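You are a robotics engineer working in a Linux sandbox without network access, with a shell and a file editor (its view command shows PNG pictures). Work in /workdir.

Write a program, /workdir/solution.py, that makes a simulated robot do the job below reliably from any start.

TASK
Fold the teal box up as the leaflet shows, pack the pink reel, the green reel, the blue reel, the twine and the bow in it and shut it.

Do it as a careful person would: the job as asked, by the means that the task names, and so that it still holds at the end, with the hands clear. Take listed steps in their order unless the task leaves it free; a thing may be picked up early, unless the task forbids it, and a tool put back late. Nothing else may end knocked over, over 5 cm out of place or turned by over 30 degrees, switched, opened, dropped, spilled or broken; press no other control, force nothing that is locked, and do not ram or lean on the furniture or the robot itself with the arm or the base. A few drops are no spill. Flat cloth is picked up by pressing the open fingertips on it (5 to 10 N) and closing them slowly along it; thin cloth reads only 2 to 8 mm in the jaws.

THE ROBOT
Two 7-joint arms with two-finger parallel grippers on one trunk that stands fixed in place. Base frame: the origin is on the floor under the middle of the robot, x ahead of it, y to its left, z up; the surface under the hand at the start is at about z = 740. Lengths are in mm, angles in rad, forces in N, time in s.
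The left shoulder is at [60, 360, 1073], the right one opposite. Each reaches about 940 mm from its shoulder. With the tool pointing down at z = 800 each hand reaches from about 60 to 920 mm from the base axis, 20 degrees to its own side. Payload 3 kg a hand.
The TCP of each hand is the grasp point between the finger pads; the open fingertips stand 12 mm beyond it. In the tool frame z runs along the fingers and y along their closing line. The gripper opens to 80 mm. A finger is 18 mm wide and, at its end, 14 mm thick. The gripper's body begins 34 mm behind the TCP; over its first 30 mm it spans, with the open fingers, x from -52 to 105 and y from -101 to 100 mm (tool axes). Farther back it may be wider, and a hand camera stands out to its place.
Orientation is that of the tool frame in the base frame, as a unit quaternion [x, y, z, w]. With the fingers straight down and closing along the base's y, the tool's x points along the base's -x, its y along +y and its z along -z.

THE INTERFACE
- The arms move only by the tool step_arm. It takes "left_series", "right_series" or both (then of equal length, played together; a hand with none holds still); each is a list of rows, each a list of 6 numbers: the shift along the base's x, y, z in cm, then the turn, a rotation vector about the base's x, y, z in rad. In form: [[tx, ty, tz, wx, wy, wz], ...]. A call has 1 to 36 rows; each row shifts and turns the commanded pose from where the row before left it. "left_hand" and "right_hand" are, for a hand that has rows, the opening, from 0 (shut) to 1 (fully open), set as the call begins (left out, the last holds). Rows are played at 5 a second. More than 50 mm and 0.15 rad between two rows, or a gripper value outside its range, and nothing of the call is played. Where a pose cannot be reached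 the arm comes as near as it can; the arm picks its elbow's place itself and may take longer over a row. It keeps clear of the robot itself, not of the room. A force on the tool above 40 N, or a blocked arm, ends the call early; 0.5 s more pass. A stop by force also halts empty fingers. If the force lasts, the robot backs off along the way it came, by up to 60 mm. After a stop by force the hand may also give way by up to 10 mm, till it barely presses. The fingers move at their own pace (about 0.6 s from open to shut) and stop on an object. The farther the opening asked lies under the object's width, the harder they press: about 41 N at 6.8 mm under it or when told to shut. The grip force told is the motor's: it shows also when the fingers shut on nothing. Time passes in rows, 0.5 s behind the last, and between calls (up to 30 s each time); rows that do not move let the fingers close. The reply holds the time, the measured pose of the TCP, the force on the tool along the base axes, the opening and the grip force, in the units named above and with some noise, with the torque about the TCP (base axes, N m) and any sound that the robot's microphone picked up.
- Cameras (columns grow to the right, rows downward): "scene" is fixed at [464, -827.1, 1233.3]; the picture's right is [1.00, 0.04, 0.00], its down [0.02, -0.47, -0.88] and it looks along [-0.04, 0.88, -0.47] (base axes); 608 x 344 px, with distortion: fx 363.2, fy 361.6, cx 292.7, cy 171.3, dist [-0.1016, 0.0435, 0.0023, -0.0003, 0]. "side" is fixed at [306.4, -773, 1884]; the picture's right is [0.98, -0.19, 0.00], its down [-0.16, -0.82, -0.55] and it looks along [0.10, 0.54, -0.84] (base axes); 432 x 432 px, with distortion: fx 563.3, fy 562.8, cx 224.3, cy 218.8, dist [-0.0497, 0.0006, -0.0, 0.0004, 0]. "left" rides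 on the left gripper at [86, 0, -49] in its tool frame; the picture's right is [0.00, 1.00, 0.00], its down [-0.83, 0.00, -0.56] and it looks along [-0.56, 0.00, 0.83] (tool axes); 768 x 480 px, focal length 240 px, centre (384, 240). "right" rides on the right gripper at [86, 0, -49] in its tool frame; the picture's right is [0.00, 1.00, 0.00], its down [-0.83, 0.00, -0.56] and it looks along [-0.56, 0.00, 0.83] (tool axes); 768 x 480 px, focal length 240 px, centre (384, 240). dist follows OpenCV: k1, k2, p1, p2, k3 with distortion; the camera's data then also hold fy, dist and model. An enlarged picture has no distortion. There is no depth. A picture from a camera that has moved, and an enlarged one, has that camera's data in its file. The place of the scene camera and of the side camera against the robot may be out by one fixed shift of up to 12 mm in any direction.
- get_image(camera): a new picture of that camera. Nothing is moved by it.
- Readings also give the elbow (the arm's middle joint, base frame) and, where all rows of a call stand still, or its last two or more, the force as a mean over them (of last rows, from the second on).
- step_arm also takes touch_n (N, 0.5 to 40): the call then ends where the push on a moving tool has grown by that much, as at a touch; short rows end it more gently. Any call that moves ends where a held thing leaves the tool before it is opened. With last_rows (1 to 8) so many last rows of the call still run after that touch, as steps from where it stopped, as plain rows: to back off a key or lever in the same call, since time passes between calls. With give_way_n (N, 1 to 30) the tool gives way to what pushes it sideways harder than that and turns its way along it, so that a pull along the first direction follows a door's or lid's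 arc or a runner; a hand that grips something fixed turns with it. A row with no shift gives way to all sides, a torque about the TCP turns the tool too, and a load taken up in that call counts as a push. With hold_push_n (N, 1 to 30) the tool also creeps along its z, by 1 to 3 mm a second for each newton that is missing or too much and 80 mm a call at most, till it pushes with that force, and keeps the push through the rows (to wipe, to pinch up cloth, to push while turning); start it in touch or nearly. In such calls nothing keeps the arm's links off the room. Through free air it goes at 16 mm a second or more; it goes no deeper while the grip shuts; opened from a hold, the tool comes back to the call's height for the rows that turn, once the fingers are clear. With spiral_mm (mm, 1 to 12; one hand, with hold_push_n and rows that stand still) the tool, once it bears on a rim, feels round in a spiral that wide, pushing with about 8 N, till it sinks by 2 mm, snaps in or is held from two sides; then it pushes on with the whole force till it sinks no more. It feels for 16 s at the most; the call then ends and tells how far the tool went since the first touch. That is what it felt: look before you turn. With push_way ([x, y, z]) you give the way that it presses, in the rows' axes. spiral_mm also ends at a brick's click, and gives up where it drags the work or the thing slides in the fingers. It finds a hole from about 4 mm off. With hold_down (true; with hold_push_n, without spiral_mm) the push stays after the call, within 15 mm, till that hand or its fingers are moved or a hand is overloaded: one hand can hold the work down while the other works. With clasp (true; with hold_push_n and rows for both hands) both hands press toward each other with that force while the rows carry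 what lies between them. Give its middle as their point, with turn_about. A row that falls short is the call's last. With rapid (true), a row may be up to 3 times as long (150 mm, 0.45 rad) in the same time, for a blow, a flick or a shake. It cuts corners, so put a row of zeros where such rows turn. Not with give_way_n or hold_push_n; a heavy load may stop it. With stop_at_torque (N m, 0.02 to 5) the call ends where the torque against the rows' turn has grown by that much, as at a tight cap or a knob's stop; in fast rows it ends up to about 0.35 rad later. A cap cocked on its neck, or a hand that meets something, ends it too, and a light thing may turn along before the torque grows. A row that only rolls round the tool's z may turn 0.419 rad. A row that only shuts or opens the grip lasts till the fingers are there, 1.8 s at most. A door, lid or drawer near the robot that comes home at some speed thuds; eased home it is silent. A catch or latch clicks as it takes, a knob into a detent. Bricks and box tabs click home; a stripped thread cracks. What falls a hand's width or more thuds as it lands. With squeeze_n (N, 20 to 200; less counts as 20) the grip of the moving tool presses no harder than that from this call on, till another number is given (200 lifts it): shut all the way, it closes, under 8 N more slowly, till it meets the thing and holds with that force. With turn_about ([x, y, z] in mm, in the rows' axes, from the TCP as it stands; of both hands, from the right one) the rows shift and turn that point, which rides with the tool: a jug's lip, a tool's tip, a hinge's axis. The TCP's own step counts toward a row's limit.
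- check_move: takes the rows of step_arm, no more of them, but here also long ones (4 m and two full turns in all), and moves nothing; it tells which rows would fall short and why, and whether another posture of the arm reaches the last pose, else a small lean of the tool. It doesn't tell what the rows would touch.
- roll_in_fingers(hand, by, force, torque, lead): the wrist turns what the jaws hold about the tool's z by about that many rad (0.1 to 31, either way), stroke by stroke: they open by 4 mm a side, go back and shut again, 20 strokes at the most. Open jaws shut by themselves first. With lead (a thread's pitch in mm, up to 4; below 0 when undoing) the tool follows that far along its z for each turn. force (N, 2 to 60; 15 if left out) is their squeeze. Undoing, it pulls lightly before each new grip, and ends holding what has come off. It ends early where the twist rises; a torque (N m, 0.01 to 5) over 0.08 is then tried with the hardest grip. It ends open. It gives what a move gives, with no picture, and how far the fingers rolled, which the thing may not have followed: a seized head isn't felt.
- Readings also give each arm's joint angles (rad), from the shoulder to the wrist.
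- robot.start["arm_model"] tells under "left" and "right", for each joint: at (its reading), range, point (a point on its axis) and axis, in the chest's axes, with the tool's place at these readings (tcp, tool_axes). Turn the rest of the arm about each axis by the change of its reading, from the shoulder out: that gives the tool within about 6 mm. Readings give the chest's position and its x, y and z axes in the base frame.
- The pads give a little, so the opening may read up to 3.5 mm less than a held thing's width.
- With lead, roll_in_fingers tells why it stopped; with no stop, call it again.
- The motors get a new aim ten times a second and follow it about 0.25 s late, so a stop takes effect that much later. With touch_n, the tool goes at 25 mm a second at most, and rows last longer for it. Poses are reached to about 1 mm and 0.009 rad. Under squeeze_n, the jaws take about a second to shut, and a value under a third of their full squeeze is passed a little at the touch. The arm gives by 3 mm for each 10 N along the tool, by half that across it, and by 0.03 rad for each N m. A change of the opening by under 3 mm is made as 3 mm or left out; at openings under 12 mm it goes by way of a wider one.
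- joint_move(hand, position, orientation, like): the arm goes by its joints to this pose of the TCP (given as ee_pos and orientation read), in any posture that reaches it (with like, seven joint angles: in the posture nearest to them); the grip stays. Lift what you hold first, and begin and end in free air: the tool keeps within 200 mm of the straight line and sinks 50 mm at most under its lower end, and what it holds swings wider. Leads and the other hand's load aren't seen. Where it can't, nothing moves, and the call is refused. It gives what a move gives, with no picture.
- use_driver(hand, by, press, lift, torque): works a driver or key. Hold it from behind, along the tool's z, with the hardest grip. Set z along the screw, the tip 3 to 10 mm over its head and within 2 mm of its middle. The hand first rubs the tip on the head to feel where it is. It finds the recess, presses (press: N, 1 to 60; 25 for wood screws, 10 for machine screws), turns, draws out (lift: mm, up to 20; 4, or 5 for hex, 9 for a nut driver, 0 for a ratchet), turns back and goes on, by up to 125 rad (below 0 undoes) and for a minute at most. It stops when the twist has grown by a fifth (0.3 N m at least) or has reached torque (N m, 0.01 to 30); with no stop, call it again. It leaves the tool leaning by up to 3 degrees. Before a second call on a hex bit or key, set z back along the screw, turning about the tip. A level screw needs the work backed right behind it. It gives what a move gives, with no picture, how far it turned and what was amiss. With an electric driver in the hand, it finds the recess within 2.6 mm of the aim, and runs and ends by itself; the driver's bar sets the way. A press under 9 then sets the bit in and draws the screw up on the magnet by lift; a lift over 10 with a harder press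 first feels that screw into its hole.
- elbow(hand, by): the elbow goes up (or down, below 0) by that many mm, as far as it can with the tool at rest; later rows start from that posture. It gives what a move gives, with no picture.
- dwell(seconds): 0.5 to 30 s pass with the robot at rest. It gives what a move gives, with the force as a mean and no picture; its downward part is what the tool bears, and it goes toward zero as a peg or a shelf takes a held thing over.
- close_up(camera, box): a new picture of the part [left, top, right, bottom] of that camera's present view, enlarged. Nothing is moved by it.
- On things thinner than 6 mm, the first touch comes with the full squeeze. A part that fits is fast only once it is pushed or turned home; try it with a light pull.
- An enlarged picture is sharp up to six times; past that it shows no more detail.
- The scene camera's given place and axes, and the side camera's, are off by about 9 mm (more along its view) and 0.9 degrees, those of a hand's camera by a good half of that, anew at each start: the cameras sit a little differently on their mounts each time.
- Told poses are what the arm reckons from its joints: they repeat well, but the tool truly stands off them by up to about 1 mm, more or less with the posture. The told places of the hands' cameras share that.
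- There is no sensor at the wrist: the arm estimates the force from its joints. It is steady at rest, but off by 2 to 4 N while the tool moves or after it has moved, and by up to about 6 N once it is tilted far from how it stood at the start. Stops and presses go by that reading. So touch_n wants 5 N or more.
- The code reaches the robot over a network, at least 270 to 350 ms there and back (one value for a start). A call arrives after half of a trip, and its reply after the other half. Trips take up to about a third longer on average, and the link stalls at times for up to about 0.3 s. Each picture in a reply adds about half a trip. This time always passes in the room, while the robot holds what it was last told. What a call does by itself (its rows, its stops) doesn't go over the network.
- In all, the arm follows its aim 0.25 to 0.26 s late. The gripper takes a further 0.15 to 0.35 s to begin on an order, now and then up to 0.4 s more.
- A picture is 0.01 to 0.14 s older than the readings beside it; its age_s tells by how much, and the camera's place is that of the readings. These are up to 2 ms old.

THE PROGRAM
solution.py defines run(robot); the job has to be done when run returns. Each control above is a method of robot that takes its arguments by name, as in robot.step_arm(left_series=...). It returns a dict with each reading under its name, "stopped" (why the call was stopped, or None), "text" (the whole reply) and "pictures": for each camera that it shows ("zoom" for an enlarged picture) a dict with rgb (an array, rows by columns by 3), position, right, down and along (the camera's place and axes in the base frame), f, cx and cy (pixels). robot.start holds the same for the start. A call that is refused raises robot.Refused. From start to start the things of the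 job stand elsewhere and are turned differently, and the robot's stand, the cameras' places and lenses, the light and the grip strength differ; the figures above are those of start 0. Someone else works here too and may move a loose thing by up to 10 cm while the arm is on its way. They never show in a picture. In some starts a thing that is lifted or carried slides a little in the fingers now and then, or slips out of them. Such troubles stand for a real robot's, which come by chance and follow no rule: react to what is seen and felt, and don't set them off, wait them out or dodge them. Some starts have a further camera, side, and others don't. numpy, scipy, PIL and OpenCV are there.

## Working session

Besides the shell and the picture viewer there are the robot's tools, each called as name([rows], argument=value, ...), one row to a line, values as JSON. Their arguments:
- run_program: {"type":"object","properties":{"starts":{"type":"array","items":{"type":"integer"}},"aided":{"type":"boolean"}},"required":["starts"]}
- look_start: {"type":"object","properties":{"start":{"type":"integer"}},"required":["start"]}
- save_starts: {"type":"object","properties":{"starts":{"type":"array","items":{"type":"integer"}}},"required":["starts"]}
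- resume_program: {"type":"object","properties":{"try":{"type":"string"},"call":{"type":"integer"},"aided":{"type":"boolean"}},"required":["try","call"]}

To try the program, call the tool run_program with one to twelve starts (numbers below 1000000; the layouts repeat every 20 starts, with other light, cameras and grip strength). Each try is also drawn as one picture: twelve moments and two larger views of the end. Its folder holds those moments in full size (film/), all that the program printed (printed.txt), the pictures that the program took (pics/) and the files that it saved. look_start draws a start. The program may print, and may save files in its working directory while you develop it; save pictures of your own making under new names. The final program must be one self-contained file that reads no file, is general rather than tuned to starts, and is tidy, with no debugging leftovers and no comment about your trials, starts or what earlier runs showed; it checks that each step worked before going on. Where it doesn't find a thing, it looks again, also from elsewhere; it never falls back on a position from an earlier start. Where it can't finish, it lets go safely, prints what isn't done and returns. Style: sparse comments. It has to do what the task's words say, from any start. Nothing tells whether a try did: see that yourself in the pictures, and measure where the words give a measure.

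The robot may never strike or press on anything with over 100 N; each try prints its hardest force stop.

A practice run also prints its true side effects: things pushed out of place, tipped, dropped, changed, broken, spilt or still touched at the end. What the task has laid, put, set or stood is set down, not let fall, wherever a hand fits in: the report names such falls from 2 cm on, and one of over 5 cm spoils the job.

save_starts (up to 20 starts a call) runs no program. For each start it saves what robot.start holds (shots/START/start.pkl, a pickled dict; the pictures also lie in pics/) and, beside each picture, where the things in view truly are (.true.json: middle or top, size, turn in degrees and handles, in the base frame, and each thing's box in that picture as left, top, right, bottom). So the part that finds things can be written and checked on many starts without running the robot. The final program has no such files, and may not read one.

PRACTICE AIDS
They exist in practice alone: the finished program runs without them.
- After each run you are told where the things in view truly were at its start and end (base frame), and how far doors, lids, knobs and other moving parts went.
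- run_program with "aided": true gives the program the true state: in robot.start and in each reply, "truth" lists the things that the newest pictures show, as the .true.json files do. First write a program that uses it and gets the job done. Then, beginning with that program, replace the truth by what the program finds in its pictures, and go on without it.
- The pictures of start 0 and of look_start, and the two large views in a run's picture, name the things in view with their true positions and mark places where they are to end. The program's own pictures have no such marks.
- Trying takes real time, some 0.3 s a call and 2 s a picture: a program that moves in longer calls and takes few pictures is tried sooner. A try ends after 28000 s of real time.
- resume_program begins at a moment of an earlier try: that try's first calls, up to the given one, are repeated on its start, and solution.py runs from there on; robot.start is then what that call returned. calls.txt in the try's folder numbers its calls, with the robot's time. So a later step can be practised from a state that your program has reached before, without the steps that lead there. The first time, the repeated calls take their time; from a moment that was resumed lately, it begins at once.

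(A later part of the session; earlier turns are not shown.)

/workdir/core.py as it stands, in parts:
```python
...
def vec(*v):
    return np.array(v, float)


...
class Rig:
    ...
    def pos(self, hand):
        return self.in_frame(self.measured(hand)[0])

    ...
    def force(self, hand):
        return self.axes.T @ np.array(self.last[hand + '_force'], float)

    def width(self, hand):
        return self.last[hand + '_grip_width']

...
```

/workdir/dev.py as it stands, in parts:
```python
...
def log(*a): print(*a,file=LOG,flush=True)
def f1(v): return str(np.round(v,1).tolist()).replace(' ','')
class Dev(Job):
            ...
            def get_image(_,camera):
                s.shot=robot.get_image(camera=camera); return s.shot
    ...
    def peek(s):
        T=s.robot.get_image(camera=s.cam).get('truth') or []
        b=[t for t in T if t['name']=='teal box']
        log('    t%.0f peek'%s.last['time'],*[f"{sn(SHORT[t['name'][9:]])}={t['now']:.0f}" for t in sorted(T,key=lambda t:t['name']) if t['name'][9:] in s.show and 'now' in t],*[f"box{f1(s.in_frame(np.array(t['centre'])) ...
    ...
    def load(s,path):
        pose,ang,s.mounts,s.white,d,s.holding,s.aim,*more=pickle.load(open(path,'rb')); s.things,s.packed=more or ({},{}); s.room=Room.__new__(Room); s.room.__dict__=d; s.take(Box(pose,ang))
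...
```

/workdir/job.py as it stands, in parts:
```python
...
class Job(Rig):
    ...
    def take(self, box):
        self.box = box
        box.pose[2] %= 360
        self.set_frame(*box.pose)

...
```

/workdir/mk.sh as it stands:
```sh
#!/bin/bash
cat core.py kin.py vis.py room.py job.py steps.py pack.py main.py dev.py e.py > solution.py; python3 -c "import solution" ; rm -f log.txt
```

```bash
cd /workdir && cat pack.py main.py dev.py lg.sh fk.sh
```

```text
GRIP_HEIGHT, OPEN_WIDE, OPEN_INSIDE = 7.5 + TIP, 68, 51
SLOTS = np.array([(0, 2), (40, 32), (-40, 32), (40, -28), (-40, -28)], float)
AZIMUTHS = np.arange(-165, -14, 15.0)
TRAY_MIDDLE, TRAY_HALF = vec(0, 1.75), vec(85, 74.75)


def upright(hand, azimuth):
    """Fingers down, closing across that azimuth, with the camera on the hand's own side."""
    return down(azimuth if hand == L else azimuth + 180)


def in_tray(points):
    """How far the points lie inside the tray's walls."""
    return (TRAY_HALF - abs(points[..., :2] - TRAY_MIDDLE)).min(-1)


def finger_room(spots, azimuth, gap, others):
    """How far the fingers round each spot stay from the other things and from the tray's walls."""
    def corners(back):
        return spots[:, None, :2] + np.array([(x, s * (gap / 2 + y), 0) for x in (-9, 0, 9) for s in (1, -1)
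                                              for y in (0, back)]) @ down(azimuth).T[:, :2]

    walls = in_tray(corners(2 * FINGER)) * np.sign(in_tray(spots))[:, None]
    return np.min([walls.min(1)] + [np.linalg.norm(corners(FINGER) - p[:2], axis=2).min(1) - THING_WIDTH / 2 for p in others], 0)


def choose_slot(packed):
    """A free place on the tray's floor, and the azimuth at which the fingers fit in beside the thing."""
    spots = np.stack(np.meshgrid(np.arange(-56, 57, 2.0), np.arange(-44, 51, 2.0)), -1).reshape(-1, 2)
    apart = np.min([np.full(len(spots), 4.0)] + [np.linalg.norm(spots - p[:2], axis=1) - THING_WIDTH for p in packed], 0)
    spare = np.minimum([finger_room(spots, a, OPEN_INSIDE, packed) + 1 for a in AZIMUTHS], apart)
    off = (np.linalg.norm(spots[:, None] - SLOTS, axis=2) + 5 * np.arange(len(SLOTS))).min(1)
    row, column = np.unravel_index((5 * spare - off - 0.01 * abs(AZIMUTHS[:, None] + 90)).argmax(), spare.shape)
    if spare[row, column] < -1:
        raise Trouble('there is no room left in the box')
    return vec(*spots[column], CARD + GRIP_HEIGHT), AZIMUTHS[row]


def hand_room(job, poses):
    """How far the hand stays from the tall things and the box at these poses."""
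    corners = np.concatenate([p + HAND_CORNERS @ rot.T for p, rot in poses])
    body = np.array(HAND, float)
    centres = np.array([p + body[:, :3] @ rot.T for p, rot in poses])
    to_box = np.linalg.norm(centres[:, :, None] - outline_of(job.box), axis=3).min(2) - body[:, 3]
    return min(job.room.clearance(at_poses(job.box.pose[None], corners), 0)[0], to_box.min())


def route(job, hand, goal, rot, height):
    """Way points to over the goal that keep off the lid and the leaflet; `height` gives the TCP's for each place."""
    start, first = job.aim_pos(hand), job.aim_rot(hand)
    azimuths = [np.degrees(np.arctan2(-SIDE[hand] * r[1, 0], r[0, 0])) for r in (first, rot)]
    azimuths = (np.array(azimuths) + 90) % 360 - 90

    def through(via):
        corners = np.array([start, (start + goal) / 2 + via, goal])
        marks = np.r_[0, np.linalg.norm(np.diff(corners[:, :2], axis=0), axis=1).cumsum() + (0.1, 0.2)]
        way = []
        for share in np.linspace(0, 1, int(marks[2] / 24) + 3)[1:]:
            p = vec(*[np.interp(share * marks[2], marks, column) for column in corners.T])
            way.append((vec(*p[:2], height(p)), down(-SIDE[hand] * np.interp(share, (0, 1), azimuths))))
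        return min(hand_room(job, way), 20) - 0.03 * marks[2], way

    detours = [vec(x, y, 0) for x in (0, 70, 140, -70) for y in (0, -90)]
    return max(map(through, detours), key=lambda item: item[0])[1]


def look_inside(job, hand):
    """Notes which things lie on the tray's floor, and where."""
    job.transit(hand, [(vec(0, 12 * SIDE[hand], 160), upright(hand, -90))], 80)
    view = job.look(hand)
    job.packed = {}
    for name in THINGS:
        for place in job.sightings(view, name, CARD):
            if in_tray(job.in_frame(place)) > 14:
                job.packed[name], job.things[name] = job.in_frame(place), place


class Pack(Step):
    yaws = (165, 195)
    stations = [station(L, *SLOTS[k], CARD + GRIP_HEIGHT, a) for k, a in ((1, -135), (2, -45), (3, -45), (4, -135))]

    def __init__(self, thing):
        self.thing, self.name = thing, 'packing the ' + thing

    def do(self, job):
        job.release()
        if self.thing not in job.things:
            self.search(job)
        if in_tray(job.in_frame(job.things[self.thing])) > 0:
            job.stand_by(R, 330)
            look_inside(job, L)
            if self.thing not in job.packed:
                del job.things[self.thing]
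            return self.thing in job.packed
        slot, azimuth = choose_slot(job.packed.values())
        hand, rot = self.choose_grip(job, slot, azimuth)
        job.stand_by(other(hand), 330 if hand == L else -480)
        spot = self.approach(job, hand, rot)
        origin = self.pick_up(job, hand, spot, rot)
        try:
            self.carry(job, hand, slot, upright(hand, azimuth))
            job.look(hand)
            self.set_down(job, hand, slot, OPEN_INSIDE)
        except Trouble:
            if self.held(job, hand):
                self.carry(job, hand, job.in_frame(origin), rot)
                self.set_down(job, hand, job.in_frame(origin), OPEN_WIDE)
            del job.things[self.thing]
            raise
        del job.things[self.thing]
        look_inside(job, hand)
        return self.thing in job.packed

    def search(self, job):
        job.stand_by(R, 330)
        look_inside(job, L)
        for x, y, azimuth in ((450, 150, 180), (650, 200, 90), (420, 350, 90), (600, -20, 180)):
            if self.thing in job.things:
                return
            job.transit(L, [(vec(*job.aim_pos(L)[:2], 280), None), (job.in_frame(vec(x, y, TABLE + 280)), job.axes.T @ down(azimuth))])
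            job.note_things(job.view(L))
        for view in job.look_over():
            job.note_things(view)
        if self.thing not in job.things:
            raise Trouble('it was not found')

    def choose_grip(self, job, slot, azimuth):
        spot = vec(*job.in_frame(job.things[self.thing])[:2], 6 + GRIP_HEIGHT)
        others = [job.in_frame(p) for name, p in job.things.items() if name != self.thing]
        options = []
        for hand in (L, R):
            reach = min(job.reach_left(hand, p, 275) for p in (spot, slot))
            for a in AZIMUTHS:
                spare = min(hand_room(job, [(spot, upright(hand, a))]), finger_room(spot[None], a, OPEN_WIDE, others)[0], 18)
                options.append((spare + 4 * min(reach, 0) - 0.02 * abs(a - azimuth) + 10 * SIDE[hand], reach, hand, a))
        _, reach, hand, a = max(options)
        if reach < -12:
            raise Trouble('it is out of reach')
        return hand, upright(hand, a)

    def approach(self, job, hand, rot):
        """Looks at the thing from above and from aslant; gives the middle of its underside."""
        spot = job.in_frame(job.things[self.thing])
        vantage = job.within_reach(hand, vec(*(spot - 50 * rot[:, 0])[:2], 120), 775)
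        job.travel({hand: [(vec(*job.aim_pos(hand)[:2], max(job.aim_pos(hand)[2], 160)), None)]}, {hand: OPEN_WIDE})
        job.transit(hand, route(job, hand, vantage, rot, lambda p: 120 if p[1] < 0 else 190) + [(vantage, rot)])
        views, expected = [job.view(hand)], job.things.pop(self.thing)
        job.note_things(views[0])
        if np.linalg.norm(job.things.get(self.thing, 0) - expected) > 25:
            raise Trouble('it was not where it had been seen')
        job.travel({hand: [(vec(*job.in_frame(job.things[self.thing])[:2], 70), rot, 20)]})
        views.append(job.view(hand))
        pairs = [(np.linalg.norm(a - b), floor, a) for floor in range(0, 30, 2)
                 for a in job.sightings(views[0], self.thing, floor)[:1] for b in job.sightings(views[1], self.thing, floor)[:1]]
        apart, floor, place = min(pairs, key=lambda pair: pair[0], default=(np.inf, 0, 0))
        if apart > 7:
            del job.things[self.thing]
            job.note_things(views[1])
            raise Trouble('it was not where it had been seen')
        return vec(*job.in_frame(place)[:2], floor)

    def pick_up(self, job, hand, spot, rot):
        """Feels for what the thing stands on and grips it; gives the TCP's place in the base frame."""
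        job.travel({hand: [(spot + 48 * UP, rot, 10)]})
        if job.touch(hand, -UP, 48 - TIP - 9, step=3) is not None:
            del job.things[self.thing]
            raise Trouble('the fingers came down on something')
        floor = job.touch(hand, -UP, 20, step=0.7)
        grip = spot + (GRIP_HEIGHT if floor is None else floor[2] - spot[2] + GRIP_HEIGHT - TIP) * UP
        job.go(hand, (grip, rot, 4), rest=1)
        job.go(hand, (grip, rot), grip=0, rest=8, squeeze_n=20)
        if not self.held(job, hand):
            job.go(hand, (grip, rot), grip=OPEN_WIDE, rest=4)
            del job.things[self.thing]
            raise Trouble('it was not gripped')
        return job.origin + job.axes @ grip

    def held(self, job, hand):
        return 33 < job.width(hand) < 47.5

    def carry(self, job, hand, goal, rot):
        def height(p):
            return GRIP_HEIGHT + np.interp(-in_tray(p), (55, 85), (60, 38))

        start = job.aim_pos(hand)
        way = [(vec(*start[:2], height(start)), None, 8)] + route(job, hand, goal, rot, height)
        if job.go(hand, *way, rest=2) or not self.held(job, hand):
            raise Trouble('it slipped out of the fingers')

    def set_down(self, job, hand, goal, gap):
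        job.travel({hand: [(vec(*goal[:2], job.aim_pos(hand)[2]), None, 5)]})
        if job.touch(hand, -UP, job.aim_pos(hand)[2] - goal[2] - 12, step=4) is not None:
            raise Trouble('something is in the way')
        job.touch(hand, -UP, 17, step=0.7)
        job.go(hand, (job.aim_pos(hand), None), grip=gap, rest=5)
        job.go(hand, (job.aim_pos(hand) + 50 * UP, None, 6))
        job.rise(hand)


def on_lid(wall, lid, s, off):
    """The point `s` from the lid's crease and `off` outside the lid, for these angles of back wall and lid."""
    e = wall + lid
    return vec(0, 81.5 + 47.4 * cosd(wall) + s * cosd(e) + off * sind(e), 1.5 + 47.4 * sind(wall) + s * sind(e) - off * cosd(e))


class Shut(Step):
    """The right hand swings the lid over, with its rear finger backing the wall; the left one tucks the flap in."""

    name, yaws = 'shutting the lid', (165, 195)
    stations = [station(L, 0, -78, 68, -90, 35, -90), station(R, 0, 345, 80, 180, 30, 90), station(R, 0, 50, 45, 180, 30, 90)]

    def push(self, e, off=0.0, step=6, slid=0.0):
        """The right hand's way point with its front finger on the lid, which stands at `e` degrees."""
        rot = self.stations[1][2]
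        lid = np.interp(e, (36, 100, 110, 180), (6, 12, 20, 90))
        if e < 150:
            s, edge = np.interp(e, (36, 102, 111, 117, 150), (130, 145, 145, 84, 85)), 40 + FINGER
        else:
            s, edge = np.interp(e, (150, 158, 161, 180), (72, 72, 71.5, 67.5)), 40
        return on_lid(e - lid, lid, s - slid, CARD / 2 + off) - rot @ vec(0, -edge, TIP), rot, step

    def tuck(self, e, way, r=32.0, off=0.0, step=2.5):
        """The left hand's way point on the flap, which points in the direction `way`."""
        rot = down(-90, 20, -90)
        along, face = vec(0, cosd(way), sind(way)), vec(0, sind(way), -cosd(way))
        return on_lid(90, e - 90, 152, 0) + r * along + (CARD / 2 + off) * face - rot @ vec(-7.5, 0, TIP - 1), rot, step

    def do(self, job):
        first, rot, _ = self.push(30)
        job.hold(*self.stations[0], force=18)
        job.come_down(R, first + (0, 45, 0), rot, 80, 200)
        job.go(R, *[self.push(e) for e in range(30, 134, 3)], rest=1)
        job.holding, middle = None, job.origin
        job.go(L, (job.aim_pos(L) + 20 * UP, None, 8), (vec(0, -150, 95), self.tuck(0, 0)[1]), grip=30, rest=2)
        job.sync(L)
        job.go(R, *[self.push(e, -1, 4) for e in range(135, 160, 2)], rest=1)
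        job.look(L, {'back': 90, 'lid': 67})
        slid = job.in_frame(middle)[1]  # once let go, the box yields to the lid's spring
        job.go(R, self.push(159, -1, 2, slid), rest=1)
        job.go(L, self.tuck(161, 212, off=16, step=10))
        job.go(L, *[self.tuck(161, way, off=(206 - way) * (1 / 15 + slid / 120)) for way in range(206, 265, 4)], rest=1)
        end, lean, _ = self.tuck(167.5, 263, 25, -4 - slid / 2)
        job.move({L: [(end, lean, np.linalg.norm(end - job.aim_pos(L)) / 6.9)],
                  R: [self.push(e, -1, 9, slid) for e in np.linspace(159, 167.5, 8)[1:]]}, rest=2)
        job.go(L, (job.aim_pos(L) + (0, -20, 2), None, 3), (vec(0, -130, 95), None))
        job.go(R, *[self.push(e, -3, 2, slid) for e in range(168, 181, 2)], rest=2)
        job.go(R, (job.aim_pos(R) + (0, 4, 0), None, 2), (job.aim_pos(R) + (0, 6, 25), None, 3), rest=4)
        job.rise(R, 190)
        shut = {'back': 88, 'lid': 94, 'flap': 86, ('wing', 1): 91, ('wing', -1): 91}
        job.transit(L, [(vec(0, -110, 130), down(-90))], 80)
        job.look(L, shut, *[{'back': back, 'lid': lid, 'flap': 55} for back, lid in ((85, 75), (70, 60), (50, 50), (45, 30))])
        return job.box.angles['back'] + job.box.angles['lid'] > 175


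def steps():
    return [Side(1), Side(-1), Ear(1, -1), Ear(-1, -1), Front(), Ear(-1, 1), Ear(1, 1), Flap(), Wing(-1), Wing(1), BackWall(),
            *[Pack(name) for name in THINGS], Shut()]


def make_room(job, todo):
    """Slides the box to where the next step can be done, unless it lies there."""
    step = todo[0]
    for slack in (0, 0, 4, 10):
        pose = job.box.pose
        askew = max(step.yaws[0] - pose[2], pose[2] - step.yaws[1])
        if askew < 2 + slack / 2 and margin(job.room, pose[None], step.stations)[0] > -slack:
            return
        place = choose_place(job.room, job.box, [(later.stations, later.yaws) for later in todo])
        if place is not None and slack < 10:
            job.slide(place)
    raise Trouble('there is no room')


def attempt(job, todo):
    """Does the first of the steps, with a fresh look after each mishap."""
    mishap = None
    for _ in range(5):
        try:
            if mishap:
                job.recover(mishap)
            mishap = None
            make_room(job, todo)
            if todo[0].do(job):
                return
        except Trouble as trouble:
            mishap = trouble
    raise mishap or Trouble('it did not stay')


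# ---- development helpers
import traceback, pickle
SHORT={'right side':('side',1),'left side':('side',-1),'right front ear':('front ear',1),'left front ear':('front ear',-1),'right back ear':('back ear',1),'left back ear':('back ear',-1),'front wall':'front','wall top':'top','inner wall':'inner','back wall':'back','lid':'lid','right lid wing':('wing',1),'left lid wing':('wing',-1),'lid flap':'flap'}
def sn(k): return k if isinstance(k,str) else ''.join(w[0] for w in k[0].split())+('+' if k[1]>0 else '-')
LOG=open('log.txt','w')
def log(*a): print(*a,file=LOG,flush=True)
def f1(v): return str(np.round(v,1).tolist()).replace(' ','')
class Dev(Job):
    n=0; T=None; calls=0
    def __init__(s,robot):
        super().__init__(robot)
        class P:
            Refused=robot.Refused; start=robot.start
            def __getattr__(_,k): return getattr(robot,k)
            def joint_move(_,**k):
                try: return robot.joint_move(**k)
                except robot.Refused as e: log('  REFUSED',str(e)[:150]); raise
            def get_image(_,camera):
                s.shot=robot.get_image(camera=camera); return s.shot
        s.robot=P()
    def view(s,hand):
        v=super().view(hand); picture=s.shot['pictures'][hand]; s.T=s.shot.get('truth')
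        parts = [finger_spheres(*s.measured(h), s.width(h)) for h in (L, R)]+[s.arms[other(hand)].spheres(s.joints(other(hand)))]
        sph=[np.concatenate(column) for column in zip(*parts)]
        pickle.dump((hand,{k:v for k,v in picture.items() if k!='rgb'},cv2.imencode('.png',picture['rgb'])[1],sph,s.T,s.box.pose.copy(),dict(s.box.angles),s.mounts[hand].copy(),s.white.get(hand)),open(f'v{s.n:03d}.pkl','wb')); s.n+=1
        return v
    def find_box(s):
        old=s.box.pose.copy(); r=super().find_box(); s.note(f"  find v{s.n-1} moved{f1(s.box.pose-old)}"); return r
    def note(s,o):
        for t in s.T or []:
            if t['name']=='teal box': o+=' err'+f1([*(s.axes.T@(s.origin-t['centre']))[:2],(s.box.pose[2]-t['yaw']+180)%360-180])
        for t in s.T or []:
            k=SHORT.get(t['name'][9:])
            if k and 'now' in t and max(abs(t['now']),abs(s.box.angles[k]))>1.5: o+=f" {sn(k)}={t['now']:.0f}/{s.box.angles[k]:.0f}"
        log(o)
    def look(s,hand,*g):
        old=s.box.pose.copy()
        try: return super().look(hand,*g)
        finally: s.note(f"  look v{s.n-1} {hand[0]} moved{f1(s.box.pose-old)}")
    def move(s,ways,grip=None,rest=0,**o):
        why='EXC'
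        try:
            why=super().move(ways,grip,rest,**o); return why
        finally:
            if why=='EXC': pickle.dump((ways,s.aim,s.origin,s.axes,{h:s.joints(h) for h in (L,R)},s.robot.start['arm_model'],s.robot.start['chest position']),open(f"exc_{s.last['time']:.0f}.pkl",'wb'))
            ex=[l[:100] for l in s.last['text'].split('\n') if not l.startswith(('stops so far','time','left_','right_','chest','left joints','right joints','stopped'))]
            m=f"    t{s.last['time']:.0f} {traceback.extract_stack()[-3].name}"
            for h in (L,R):
                if h in ways or s.pos(h)[2]<100: m+=f" {h[0].upper() if h in ways else h[0]}{f1(s.pos(h))} e{f1(s.pos(h)-s.aim_pos(h))} F{f1(s.force(h))} g{s.width(h):.0f}"
            log(m,('touch' if why and 'as much as was asked' in why else (s.last['stopped'] or why or '')[:150]),*ex)
    def hop(s,hand,way,swivel):
        t=s.last['time']; s.nj=0
        try: super().hop(hand,way,swivel)
        finally: log(f"    t{s.last['time']:.0f} hop {hand[0]} {s.last['time']-t:.1f}s sw{s.arms[hand].swivel(s.joints(hand)):.0f} e{f1(s.pos(hand)-s.aim_pos(hand))} q{f1(s.joints(hand))}",s.last['stopped'] or '')
    chunk=0
    cam='scene'
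    def peek(s):
        T=s.robot.get_image(camera=s.cam).get('truth') or []
        b=[t for t in T if t['name']=='teal box']
        log('    t%.0f peek'%s.last['time'],*[f"{sn(SHORT[t['name'][9:]])}={t['now']:.0f}" for t in sorted(T,key=lambda t:t['name']) if t['name'][9:] in s.show and 'now' in t],*[f"box{f1(s.in_frame(np.array(t['centre'])))} tilt{t.get('tilt')}" for t in b])
    show=('back wall','lid','lid flap')
    def go(s,hand,*way,grip=None,**o):
        if not s.chunk or len(way)<4: return super().go(hand,*way,grip=grip,**o)
        for i in range(0,len(way),s.chunk):
            why=super().go(hand,*way[i:i+s.chunk],grip=grip,**o); s.peek()
        return why
    def slide(s,pose):
        log(' SLIDE',f1(s.box.pose),f1(pose)); super().slide(pose); log(' SLID',f1(s.box.pose))
    def recover(s,e):
        log(f"! t{s.last['time']:.0f} {e} @"+'/'.join(f.name for f in traceback.extract_tb(e.__traceback__)[1:4])); super().recover(e)
    def save(s,tag):
        pickle.dump((s.box.pose,s.box.angles,s.mounts,s.white,s.room.__dict__,s.holding,s.aim,s.things,s.packed),open(f'state_{tag}.pkl','wb'))
    def load(s,path):
        pose,ang,s.mounts,s.white,d,s.holding,s.aim,*more=pickle.load(open(path,'rb')); s.things,s.packed=more or ({},{}); s.room=Room.__new__(Room); s.room.__dict__=d; s.take(Box(pose,ang))
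def work(g,todo,n0=0):
    for k in range(len(todo)):
        g.save(n0+k); log('STEP',n0+k,todo[k].name,'t%.0f'%g.last['time'],f1(g.box.pose)); attempt(g,todo[k:])
def run(robot):
    g=Dev(robot)
    try: main(g); print('DONE t%.0f'%g.last['time'])
    except Trouble as e: log('! END',e); g.let_go(); print('TROUBLE',e,'t%.0f'%g.last['time'],traceback.format_exc().split('\n')[-8:-3:2])
#!/bin/bash
# lg.sh RUN : summary ; lg.sh RUN t0 t1 : detail
f=$(ls -d runs/$1*)/log.txt
if [ -z "$2" ]; then grep -v "^    t" $f | grep -v "^  look" | cut -c1-${W:-110}; else awk -v a=$2 -v b=$3 '/^    t/{t=substr($1,2)+0} t>=a&&t<=b' $f | cut -c3-${W:-190}; fi
#!/bin/bash
python3 fake.py "$@" 2>&1 | cut -c1-220 > f.txt; grep -c " ok " f.txt; awk '/FAIL|^  |Error/{print;next} {if (substr($6,4)+0<4 || substr($7,4,4)+0<0.03) print}' f.txt
```

```bash
cd /workdir && ./lg.sh 066_start73 | head -40; ./lg.sh 066_start73 400 470
```

```text
  find v1 moved[545.7,-311.6,196.4] err[1.6,4.3,-0.6]
STEP 0 the near side t47 [545.7,-308.3,196.5]
 SLIDE [545.7,-308.3,196.5] [484.0,-260.0,180.0]
  find v8 moved[-44.7,47.1,-13.1] err[0.3,1.3,-0.6]
 SLID [500.8,-262.3,183.4]
STEP 1 the far side t160 [501.4,-261.4,183.1]
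STEP 2 the near front ear t232 [498.0,-262.1,182.1]
STEP 3 the far front ear t285 [499.0,-261.9,182.6]
STEP 4 the front wall t316 [499.1,-261.8,182.7]
! t450 a hand met more force than it should @do/lock/go
  find v27 moved[-0.4,-1.4,0.2] err[0.1,9.8,0.6] inner=55/-0 fe+=89/93 s+=87/83 top=57/9 front=52/37 be+=-34/-
! t558 a hand met more force than it should @do/lock/go
  find v33 moved[-0.3,-0.7,-0.6] err[0.4,3.2,-0.4] inner=51/-0 fe+=93/92 s+=87/85 top=57/9 front=51/45 be+=-34
! t665 a hand met more force than it should @do/lock/go
  find v39 moved[-0.6,0.3,-0.6] err[0.2,1.3,0.2] inner=50/-0 fe+=93/93 s+=87/86 top=57/9 front=52/46 be+=-34/-
! t772 a hand met more force than it should @do/lock/go
  find v45 moved[-0.2,-1.2,-0.7] err[-0.3,1.9,-0.3] inner=50/-0 fe+=93/93 s+=87/86 top=57/8 front=52/46 be+=-3
! END a hand met more force than it should
  t400 sink L[-129.4,-59.7,49.0] e[0.6,0.3,0.0] F[-1.0,-0.2,0.6] g0 r[41.6,90.3,15.3] e[-1.7,1.1,-0.2] F[-1.6,4.7,20.2] g80 
  t402 go L[-99.9,-59.8,48.8] e[0.1,0.2,-0.2] F[-2.0,-0.2,1.2] g0 r[41.6,90.3,15.3] e[-1.7,1.1,-0.2] F[-1.4,5.0,20.1] g80 
  t405 go L[-130.1,-59.7,48.5] e[-0.1,0.3,-0.5] F[-2.1,-1.6,-1.4] g0 r[41.6,90.3,15.3] e[-1.7,1.1,-0.2] F[-1.8,4.6,20.2] g80 
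  t407 go L[-129.6,-59.8,129.6] e[0.4,0.2,-0.4] F[0.4,0.2,0.1] g0 r[41.6,90.3,15.3] e[-1.7,1.1,-0.2] F[-1.8,4.4,20.1] g80 
  t412 hover L[-26.3,-226.1,129.2] e[-1.3,-0.1,-0.8] F[-0.4,-0.3,-1.0] g50 r[41.6,90.3,15.3] e[-1.7,1.1,-0.2] F[-1.3,5.1,20.4] g80 
look v25 l moved[-1.4,1.4,0.1] err[0.3,0.4,0.4] be+=-34/-34 s+=87/84 be-=-34/-33 top=8/8 s-=86/81
  t417 sink L[-26.2,-225.9,24.0] e[-1.2,0.1,-0.3] F[-0.7,0.0,0.6] g50 r[40.5,91.7,15.3] e[-1.7,1.1,-0.2] F[-2.0,4.4,19.8] g80 
  t435 go L[-26.2,-71.1,51.7] e[-1.2,-0.1,1.7] F[-1.7,-1.6,5.1] g50 r[40.8,91.7,15.3] e[-1.4,1.2,-0.2] F[-1.3,5.4,19.8] g80 
  t437 go L[-25.6,-62.6,46.2] e[-0.6,0.4,2.2] F[0.2,-2.7,4.6] g42 r[40.8,91.7,15.3] e[-1.4,1.2,-0.2] F[-1.3,4.9,19.7] g80 
  t439 go L[-26.0,-65.4,37.8] e[-1.0,0.6,1.8] F[-1.8,0.6,5.0] g36 r[40.8,91.6,15.3] e[-1.4,1.1,-0.2] F[-1.3,5.2,19.6] g80 
  t440 go L[-25.4,-67.2,30.6] e[-0.4,0.3,0.6] F[-0.7,1.2,4.1] g33 r[40.8,91.6,15.3] e[-1.4,1.1,-0.2] F[-1.1,4.9,19.9] g80 
  t442 go L[-25.1,-70.8,26.6] e[-0.1,0.2,0.6] F[-0.2,1.7,3.1] g25 r[40.8,91.4,15.3] e[-1.4,0.9,-0.2] F[-1.1,4.6,20.0] g80 
  t444 go L[-25.7,-72.1,25.8] e[-0.7,1.4,4.8] F[3.3,-3.0,10.4] g24 r[40.8,91.4,15.3] e[-1.4,0.9,-0.2] F[-1.6,4.6,19.5] g80 
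  t446 go L[-25.4,-73.5,26.1] e[-0.4,2.5,5.1] F[0.4,2.8,10.3] g20 r[40.8,91.4,15.3] e[-1.4,0.9,-0.2] F[-1.4,4.5,19.3] g80 
  t447 go L[-25.8,-73.9,26.3] e[0.0,0.0,0.0] F[0.1,0.6,-0.2] g9 r[41.6,90.4,15.4] e[-0.5,-0.1,-0.1] F[1.9,-0.2,14.7] g80 stopped in row 3 (right hand): the force on the tool passed its lim
  t450 go L[-24.3,-77.9,22.0] e[0.7,0.1,0.0] F[-1.3,0.9,-0.3] g30 r[41.7,90.6,15.5] e[-0.5,0.1,0.0] F[0.5,0.8,1.5] g80 
t450 a hand met more force than it should @do/lock/go
  t453 go L[-24.4,-77.3,189.9] e[-0.2,0.4,-0.1] F[-1.6,-0.8,0.0] g30 r[41.9,90.9,15.4] e[-0.3,0.4,-0.1] F[-0.2,0.9,3.7] g80 
  t456 go R[42.3,90.9,189.6] e[0.4,-0.0,-0.4] F[0.3,1.3,0.1] g80 
  t463 look_over L[-369.7,-201.2,349.6] e[0.3,-1.2,-0.4] F[0.9,-0.7,1.0] g80 R[-370.3,200.3,350.5] e[-0.3,0.3,0.5] F[0.4,1.0,1.1] g80 
find v27 moved[-0.4,-1.4,0.2] err[0.1,9.8,0.6] inner=55/-0 fe+=89/93 s+=87/83 top=57/9 front=52/37 be+=-34/-36 fe-=88/94 s-=86/83
```

```bash
cd /workdir && ./lg.sh 066_start63 | head -40; grep -n "lock\|roll" runs/066_start63/log.txt | cut -c1-200; echo; grep -n "lock\|roll" runs/066_start69/log.txt | cut -c1-200 | head -20; echo; grep -n "lock\|roll" runs/066_start60/log.txt | cut -c1-200 | head -20
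```

```text
  find v1 moved[482.0,-161.4,146.0] err[4.7,7.3,0.0]
STEP 0 the near side t43 [490.5,-158.3,146.3]
 SLIDE [490.5,-158.3,146.3] [476.0,-160.0,180.0]
  find v8 moved[-12.2,-1.0,31.5] err[-1.5,-0.1,-0.2]
 SLID [478.5,-159.0,177.8]
STEP 1 the far side t155 [477.1,-158.8,177.6]
STEP 2 the near front ear t225 [473.3,-159.4,176.1]
STEP 3 the far front ear t276 [473.4,-159.2,176.3]
STEP 4 the front wall t305 [473.4,-159.0,176.3]
STEP 5 the far back ear t446 [471.1,-162.5,175.6]
STEP 6 the near back ear t498 [471.6,-159.5,176.0]
 SLIDE [471.6,-159.5,176.0] [580.0,-100.0,170.0]
  find v32 moved[111.6,59.4,-6.0] err[-1.5,0.1,-0.2] be+=-36/-35 s+=89/88 fe+=90/92 be-=94/94 top=82/81
 SLID [581.5,-100.3,169.8]
STEP 7 the flap t602 [580.8,-99.1,169.7]
STEP 8 the far wing t663 [581.8,-101.5,170.1]
STEP 9 the near wing t736 [580.1,-100.7,169.0]
STEP 10 the back wall t830 [579.9,-99.3,171.0]
STEP 11 packing the pink reel t893 [576.8,-101.6,170.8]
! t950 the box is not where it was @do/look/look
  find v53 moved[1.5,0.3,-0.1] err[-1.2,-0.9,-0.3] w+=94/94 flap=49/50 lid=6/2 be+=93/93 s+=89/87 w-=94/93 bac
STEP 12 packing the green reel t1032 [578.3,-101.0,170.8]
STEP 13 packing the blue reel t1084 [578.4,-101.8,170.8]
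STEP 14 packing the twine t1139 [578.1,-102.0,170.8]
STEP 15 packing the bow t1192 [578.4,-101.7,170.8]
STEP 16 shutting the lid t1244 [578.8,-102.1,170.8]

134:! t468 a hand met more force than it should @do/lock/go
```

```bash
cd /workdir && W=175 ./lg.sh 066_start63 415 446; echo; W=175 ./lg.sh 066_start69 440 470; grep -h "stopped in row" runs/066_start73/log.txt | head -3 | cut -c150-; ls runs/066_start73 | head -80 | tr '\n' ' '; cat runs/066_start73/calls.txt | sed -n 95,102p
```

```text
  t422 go L[-25.2,-70.9,51.8] e[-0.2,0.1,1.8] F[-1.2,-1.6,4.8] g50 r[38.4,91.4,15.3] e[-1.7,0.7,-0.4] F[-0.8,3.9,19.3] g79 
  t424 go L[-24.4,-62.0,46.4] e[0.6,1.0,2.4] F[0.5,-1.4,6.9] g42 r[38.5,91.3,15.3] e[-1.7,0.6,-0.4] F[-0.4,3.1,19.6] g79 
  t426 go L[-24.5,-64.3,38.1] e[0.5,1.7,2.1] F[-2.0,1.1,6.0] g36 r[38.5,91.2,15.3] e[-1.7,0.5,-0.4] F[-0.4,3.4,19.3] g79 
  t427 go L[-24.6,-66.2,31.7] e[0.4,1.3,1.7] F[-0.7,1.4,6.4] g32 r[38.5,91.2,15.3] e[-1.7,0.5,-0.4] F[-1.0,3.4,19.5] g79 
  t429 go L[-24.9,-69.4,27.4] e[0.1,1.6,1.4] F[-0.3,1.5,3.0] g27 r[38.5,91.2,15.3] e[-1.7,0.5,-0.4] F[-1.2,3.1,19.7] g80 
  t430 go L[-24.5,-70.8,24.7] e[0.5,2.7,3.7] F[2.2,0.5,8.6] g24 r[38.5,91.0,15.3] e[-1.7,0.3,-0.4] F[-1.2,2.5,18.8] g80 
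  t432 go L[-24.4,-73.2,24.7] e[0.6,2.8,3.7] F[0.5,3.0,8.3] g20 r[38.5,90.9,15.3] e[-1.7,0.2,-0.4] F[-1.5,1.7,18.9] g80 
  t435 go L[-24.6,-76.7,25.3] e[0.4,-0.7,4.3] F[5.0,-6.4,11.3] g13 r[38.5,91.0,15.3] e[-1.7,0.3,-0.4] F[-2.0,1.7,18.3] g80 
  t437 go L[-25.1,-77.6,23.8] e[-0.1,-1.6,2.8] F[1.3,-7.9,9.0] g10 r[38.5,91.2,15.3] e[-1.7,0.5,-0.4] F[0.9,4.6,19.7] g80 
  t439 go L[-25.1,-77.5,23.3] e[-0.1,0.5,7.3] F[3.8,-5.1,16.0] g10 r[38.5,91.2,15.3] e[-1.7,0.5,-0.4] F[0.2,4.6,18.7] g80 
  t441 go L[-25.1,-77.4,22.7] e[-0.1,0.6,6.7] F[1.2,-4.4,16.0] g11 r[38.5,91.2,15.3] e[-1.7,0.5,-0.4] F[-0.4,2.1,20.9] g80  heard: click, click
  t443 go L[-24.7,-77.6,21.4] e[0.3,0.4,-0.6] F[-0.1,-0.3,0.2] g30 r[38.5,91.2,15.3] e[-1.7,0.5,-0.4] F[-0.7,0.6,18.5] g80 
  t445 go L[-24.3,-77.6,129.9] e[0.7,0.4,-0.1] F[-0.9,0.6,0.5] g30 r[38.5,91.2,15.3] e[-1.7,0.5,-0.4] F[0.8,3.8,19.3] g80 
look v26 l moved[-0.2,-2.2,-0.5] err[0.7,1.6,-0.4] be+=-36/-36 top=79/81 s+=89/86 inner=100/97 front=90/87 fe-=90/93 fe+=90/92
EP 5 the far back ear t446 [471.1,-162.5,175.6]

  t443 sink L[-24.9,-227.0,24.6] e[0.1,-1.0,0.3] F[0.2,1.2,3.0] g50 r[41.6,91.4,15.1] e[-1.6,0.2,-0.3] F[-2.9,2.4,20.3] g80 
  t461 go L[-26.5,-71.9,52.8] e[-1.5,-0.9,2.8] F[-1.7,-2.6,7.4] g49 r[41.6,91.3,15.1] e[-1.6,0.1,-0.3] F[-3.1,2.4,20.4] g80 
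  t463 go L[-25.7,-63.5,46.3] e[-0.7,-0.5,2.3] F[-1.1,-1.2,7.7] g42 r[41.6,91.3,15.1] e[-1.6,0.1,-0.3] F[-3.0,2.4,20.4] g80 
  t464 go L[-25.6,-64.1,42.9] e[-0.6,1.9,6.9] F[0.5,3.2,14.7] g38 r[41.6,91.3,15.1] e[-1.6,0.1,-0.3] F[-3.1,1.6,19.7] g80 
  t466 go L[-25.8,-65.1,43.1] e[-0.8,2.4,13.1] F[4.3,1.9,24.8] g36 r[41.6,91.3,15.1] e[-1.6,0.1,-0.3] F[-3.8,1.9,19.3] g80 
  t467 go L[-25.8,-68.3,43.0] e[-0.8,2.7,17.0] F[6.4,-0.7,35.3] g28 r[41.7,91.3,15.1] e[-1.5,0.1,-0.3] F[-4.2,2.4,18.9] g80 
  t468 go L[-26.3,-70.5,42.7] e[0.0,0.0,0.0] F[1.5,-1.2,4.3] g22 r[40.5,91.5,15.7] e[-2.6,0.3,0.3] F[-1.6,-0.2,1.5] g80 stopped in row 3 (left hand): the force on the tool p
t468 a hand met more force than it should @do/lock/go
  t470 go L[-27.1,-70.2,43.6] e[0.0,0.0,0.0] F[0.5,0.5,5.8] g22 r[41.0,91.4,15.7] e[-2.2,0.2,0.3] F[-1.0,-0.5,1.1] g80 stopped in row 1 (left hand): the held thing left the 
nd): the force on the tool passed its limit at 73 N (the readings are from after the stop); the commanded pose is now the me
 the force on the tool passed its limit at 46 N (the readings are from after the stop); the commanded pose is now the mea
: the force on the tool passed its limit at 53 N (the readings are from after the stop); the commanded pose is now the mea
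calls.txt exc_447.pkl exc_558.pkl exc_665.pkl exc_772.pkl exc_878.pkl film film.png log.txt pics printed.txt solution.py state_0.pkl state_1.pkl state_2.pkl state_3.pkl state_4.pkl v000.pkl v001.pkl v002.pkl v003.pkl v004.pkl v005.pkl v006.pkl v007.pkl v008.pkl v009.pkl v010.pkl v011.pkl v012.pkl v013.pkl v014.pkl v015.pkl v016.pkl v017.pkl v018.pkl v019.pkl v020.pkl v021.pkl v022.pkl v023.pkl v024.pkl v025.pkl v026.pkl v027.pkl v028.pkl v029.pkl v030.pkl v031.pkl v032.pkl v033.pkl v034.pkl v035.pkl v036.pkl v037.pkl v038.pkl v039.pkl v040.pkl v041.pkl v042.pkl v043.pkl v044.pkl v045.pkl v046.pkl v047.pkl v048.pkl v049.pkl 95 244.1 s joint_move
96 245.4 s dwell
97 246.0 s get_image
98 249.1 s step_arm
99 251.9 s step_arm
100 255.2 s step_arm
101 258.1 s step_arm
102 259.5 s joint_move
```

```bash
cd /workdir && awk '$2>430 && $2<452' runs/066_start73/calls.txt; echo; awk '$2>440 && $2<472' runs/066_start69/calls.txt; ls runs/066_start69/film; cat runs/066_start69/printed.txt | head
```

```text
168 433.5 s step_arm
169 435.3 s step_arm
170 436.9 s step_arm
171 438.6 s step_arm
172 440.1 s step_arm
173 441.6 s step_arm
174 443.6 s step_arm
175 445.8 s step_arm
176 447.2 s step_arm
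177 450.3 s step_arm

180 440.2 s get_image
181 443.3 s step_arm
182 451.3 s step_arm
183 459.3 s step_arm
184 461.0 s step_arm
185 462.8 s step_arm
186 464.4 s step_arm
187 465.8 s step_arm
188 467.2 s step_arm
189 468.5 s step_arm
190 469.6 s step_arm
00_0s.png
01_22s.png
02_48s.png
03_93s.png
04_123s.png
05_161s.png
06_203s.png
07_265s.png
08_340s.png
09_480s.png
10_600s.png
11_704s.png
Looking again: a hand met more force than it should
Looking again: an arm did not get where it was sent
Looking again: an arm did not get where it was sent
Looking again: an arm did not get where it was sent
TROUBLE an arm did not get where it was sent t704 ['    ~~~~~~~~~~^^^^^^^^^^^^^^^^^^^^^^^^^^^^', '    self.travel({hand: [(vec(p[0], p[1], height), rot)]}, {hand: grip})', '  File "solution.py", line 165, in travel']
```

```bash
cd /workdir && cat > e.py <<'EOF'
def truthframe(g,cams=('scene','right','left')):
    for c in cams:
        T=g.robot.get_image(camera=c).get('truth') or []
        for t in T:
            if t['name']=='teal box': g.box.pose[:]=(*t['centre'][:2],t['yaw']); g.take(g.box); return
def main(g):
    g.load('/workdir/runs/066_start69/state_4.pkl'); g.show=('front wall','wall top','inner wall','left front ear','right front ear','left side','right side')
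    truthframe(g)
    for c in ('left','right','scene'): g.cam=c; g.peek()
    log(f1(g.pos(L)),f1(g.force(L)),g.width(L))
    g.robot.close_up(camera='right',box=[234,0,534,200])
    g.robot.close_up(camera='left',box=[234,200,534,400])
    p=g.robot.get_image(camera='scene')['pictures']['scene']
    d=g.origin+g.axes@vec(-25,-60,50)-p['position']; u=p['cx']+p['f']*(d@p['right'])/(d@p['along']); v=p['cy']+p['f']*(d@p['down'])/(d@p['along'])
    g.robot.close_up(camera='scene',box=[int(u-60),int(v-60),int(u+60),int(v+30)])
EOF
./mk.sh
```

```text
(no output)
```

resume_program(try="066_start69", call=187, aided=true)

```text
start 69: the program ran to its end; ended at 470 s after 8 calls; force stops 0; side effects: rb box is still touched; rb box front is still touched; rb box inner is still touched; rb box lid is still touched; picture: runs/069_start69/film.png
truly, at the start (base frame, mm): teal box middle [642.0, -219.0, 741.0], turned 156.0 degrees; pink reel middle [649.0, 257.0, 757.0], turned 102.0 degrees; teal box inside top [641.0, -221.0, 743.0], turned 156.0 degrees; green reel middle [625.0, 170.0, 757.0], turned 102.0 degrees; blue reel middle [567.0, 239.0, 757.0], turned 102.0 degrees; twine middle [543.0, 152.0, 757.0], turned 102.0 degrees; bow middle [485.0, 221.0, 757.0], turned 102.0 degrees; gift wrap work board middle [575.0, 200.0, 744.0], turned 102.0 degrees; teal box back wall middle [598.0, -315.0, 741.0], turned to -0.0 degrees (shut 90.0, open 0.0); teal box right side middle [542.0, -174.0, 741.0], turned to 0.0 degrees (shut 90.0, open 0.0); teal box right back ear middle [499.0, -269.0, 741.0], turned to 0.0 degrees (shut 90.0, open 0.0); teal box left side middle [742.0, -265.0, 741.0], turned to 0.0 degrees (shut 90.0, open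 0.0); teal box front wall middle [686.0, -123.0, 741.0], turned to -0.0 degrees (shut 90.0, open 0.0); teal box left back ear middle [699.0, -360.0, 741.0], turned to 0.0 degrees (shut 90.0, open 0.0); teal box right front ear middle [586.0, -76.0, 741.0], turned to -0.0 degrees (shut 90.0, open 0.0); teal box wall top middle [697.0, -99.0, 741.0], turned to -0.0 degrees (shut 90.0, open 0.0)
truly, at the end (base frame, mm): teal box middle [588.0, -115.0, 741.0], turned 171.0 degrees; pink reel middle [649.0, 257.0, 757.0], turned 102.0 degrees; teal box inside top [588.0, -117.0, 743.0], turned 171.0 degrees; green reel middle [625.0, 170.0, 757.0], turned 102.0 degrees; blue reel middle [567.0, 239.0, 757.0], turned 102.0 degrees; twine middle [543.0, 152.0, 757.0], turned 102.0 degrees; bow middle [485.0, 221.0, 757.0], turned 102.0 degrees; teal box inner wall middle [597.0, -60.0, 774.0], turned to 26.2 degrees (shut 90.0, open 0.0); teal box wall top middle [600.0, -38.0, 788.0], turned to 98.0 degrees (shut 90.0, open 0.0); teal box front wall middle [601.0, -35.0, 765.0], turned to 90.0 degrees (shut 90.0, open 0.0); teal box left front ear middle [656.0, -47.0, 765.0], turned to 90.5 degrees (shut 90.0, open 0.0); teal box back wall middle [572.0, -219.0, 741.0], turned to -0.0 degrees (shut 90.0, open 0.0); teal box right back ear middle [472.0, -198.0, 765.0], turned to -34.5 degrees (shut 90.0, open 0.0); teal box left side middle [673.0, -129.0, 765.0], turned to 90.9 degrees (shut 90.0, open 0.0); teal box right side middle [503.0, -102.0, 765.0], turned to 90.4 degrees (shut 90.0, open 0.0); teal box lid middle [556.0, -318.0, 741.0], turned to 0.0 degrees (shut 90.0, open 0.0)
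truly, parts that move: teal box back wall turns from 90 (shut) to 0 (open) degrees: -0 at the start, -0 to -0 on the way, -0 at the end; teal box right side turns from 90 (shut) to 0 (open) degrees: 0 at the start, 0 to 90.7 on the way, 90.4 at the end; teal box right back ear turns from 90 (shut) to 0 (open) degrees: 0 at the start, -34.5 to 0 on the way, -34.5 at the end; teal box left side turns from 90 (shut) to 0 (open) degrees: 0 at the start, 0 to 91.9 on the way, 90.9 at the end; teal box front wall turns from 90 (shut) to 0 (open) degrees: -0 at the start, -0 to 90.8 on the way, 90 at the end; teal box left back ear turns from 90 (shut) to 0 (open) degrees: 0 at the start, -32.4 to 0 on the way, -32.4 at the end; teal box right front ear turns from 90 (shut) to 0 (open) degrees: -0 at the start, -0 to 94.9 on the way, 90.7 at the end; teal box wall top turns from 90 (shut) to 0 (open) degrees: -0 at the start, -0 to 98 on the way, 98 at the end
DONE t466
```

```bash
cd /workdir && cat runs/069_start69/log.txt; ls runs/069_start69/pics; python3 mont.py 069 2 700 4:7 2>&1 | tail -3; cat mont.py | head -25
```

```text
    t466 peek front=90 inner=26 fe-=91 s-=91 s+=90 top=98 box[0.0,0.0,1.0] tilt0
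    t466 peek front=90 inner=26 fe-=91 s-=91 s+=90 top=98 box[0.0,0.0,1.0] tilt0
    t466 peek front=90 inner=26 fe-=91 s-=91 s+=90 top=98 box[0.0,0.0,1.0] tilt0
[-26.2,-65.6,42.9] [4.2,2.0,24.8] 35.5
230_scene.json
230_scene.png
231_left.json
231_left.png
232_right.json
232_right.png
233_scene.json
233_scene.png
234_zoom.json
234_zoom.png
235_zoom.json
235_zoom.png
236_scene.json
236_scene.png
237_zoom.json
237_zoom.png
runs/069_start69 3
import sys,cv2,numpy as np,glob,os
# usage: mont.py run cols width [indices of non-start pics]
run=sorted(glob.glob('runs/*'))[-1] if sys.argv[1]=='L' else glob.glob(f'runs/{int(sys.argv[1]):03d}_*')[0]
cols=int(sys.argv[2]); w=int(sys.argv[3])
fs=[f for f in sorted(glob.glob(run+'/pics/*.png')) if not os.path.basename(f).startswith('000')]
if len(sys.argv)>4:
    sel=[]
    for a in sys.argv[4:]:
        if ':' in a:
            i,j=a.split(':'); sel+=fs[(int(i) if i else None):(int(j) if j else None)]
        else: sel.append(fs[int(a)])
    fs=sel
ims=[]
for f in fs:
    im=cv2.imread(f); im=cv2.resize(im,(w,int(im.shape[0]*w/im.shape[1])),interpolation=cv2.INTER_AREA)
    im=np.clip(im*1.25,0,255).astype('u1')
    cv2.putText(im,os.path.basename(f)[:-4],(2,12),0,0.45,(0,0,255),1); ims.append(im)
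rows=[]
for i in range(0,len(ims),cols):
    r=ims[i:i+cols]; h=max(x.shape[0] for x in r)
    r=[np.pad(x,((0,h-x.shape[0]),(0,0),(0,0))) for x in r]; r=np.hstack(r)
    rows.append(np.pad(r,((0,0),(0,cols*w-r.shape[1]),(0,0))))
cv2.imwrite('pics/m.png',np.vstack(rows)); print(run,len(fs))
```

```bash
cd /workdir && python3 -c "
import cv2,numpy as np
ims=[cv2.imread(f'runs/069_start69/pics/{n}_zoom.png') for n in (234,235,237)]+[cv2.imread('runs/069_start69/pics/232_right.png')]
ims=[cv2.resize(i,(640,440)) for i in ims]
cv2.imwrite('pics/m.png',np.vstack([np.hstack(ims[:2]),np.hstack(ims[2:])]))"
```

```text
(no output)
```

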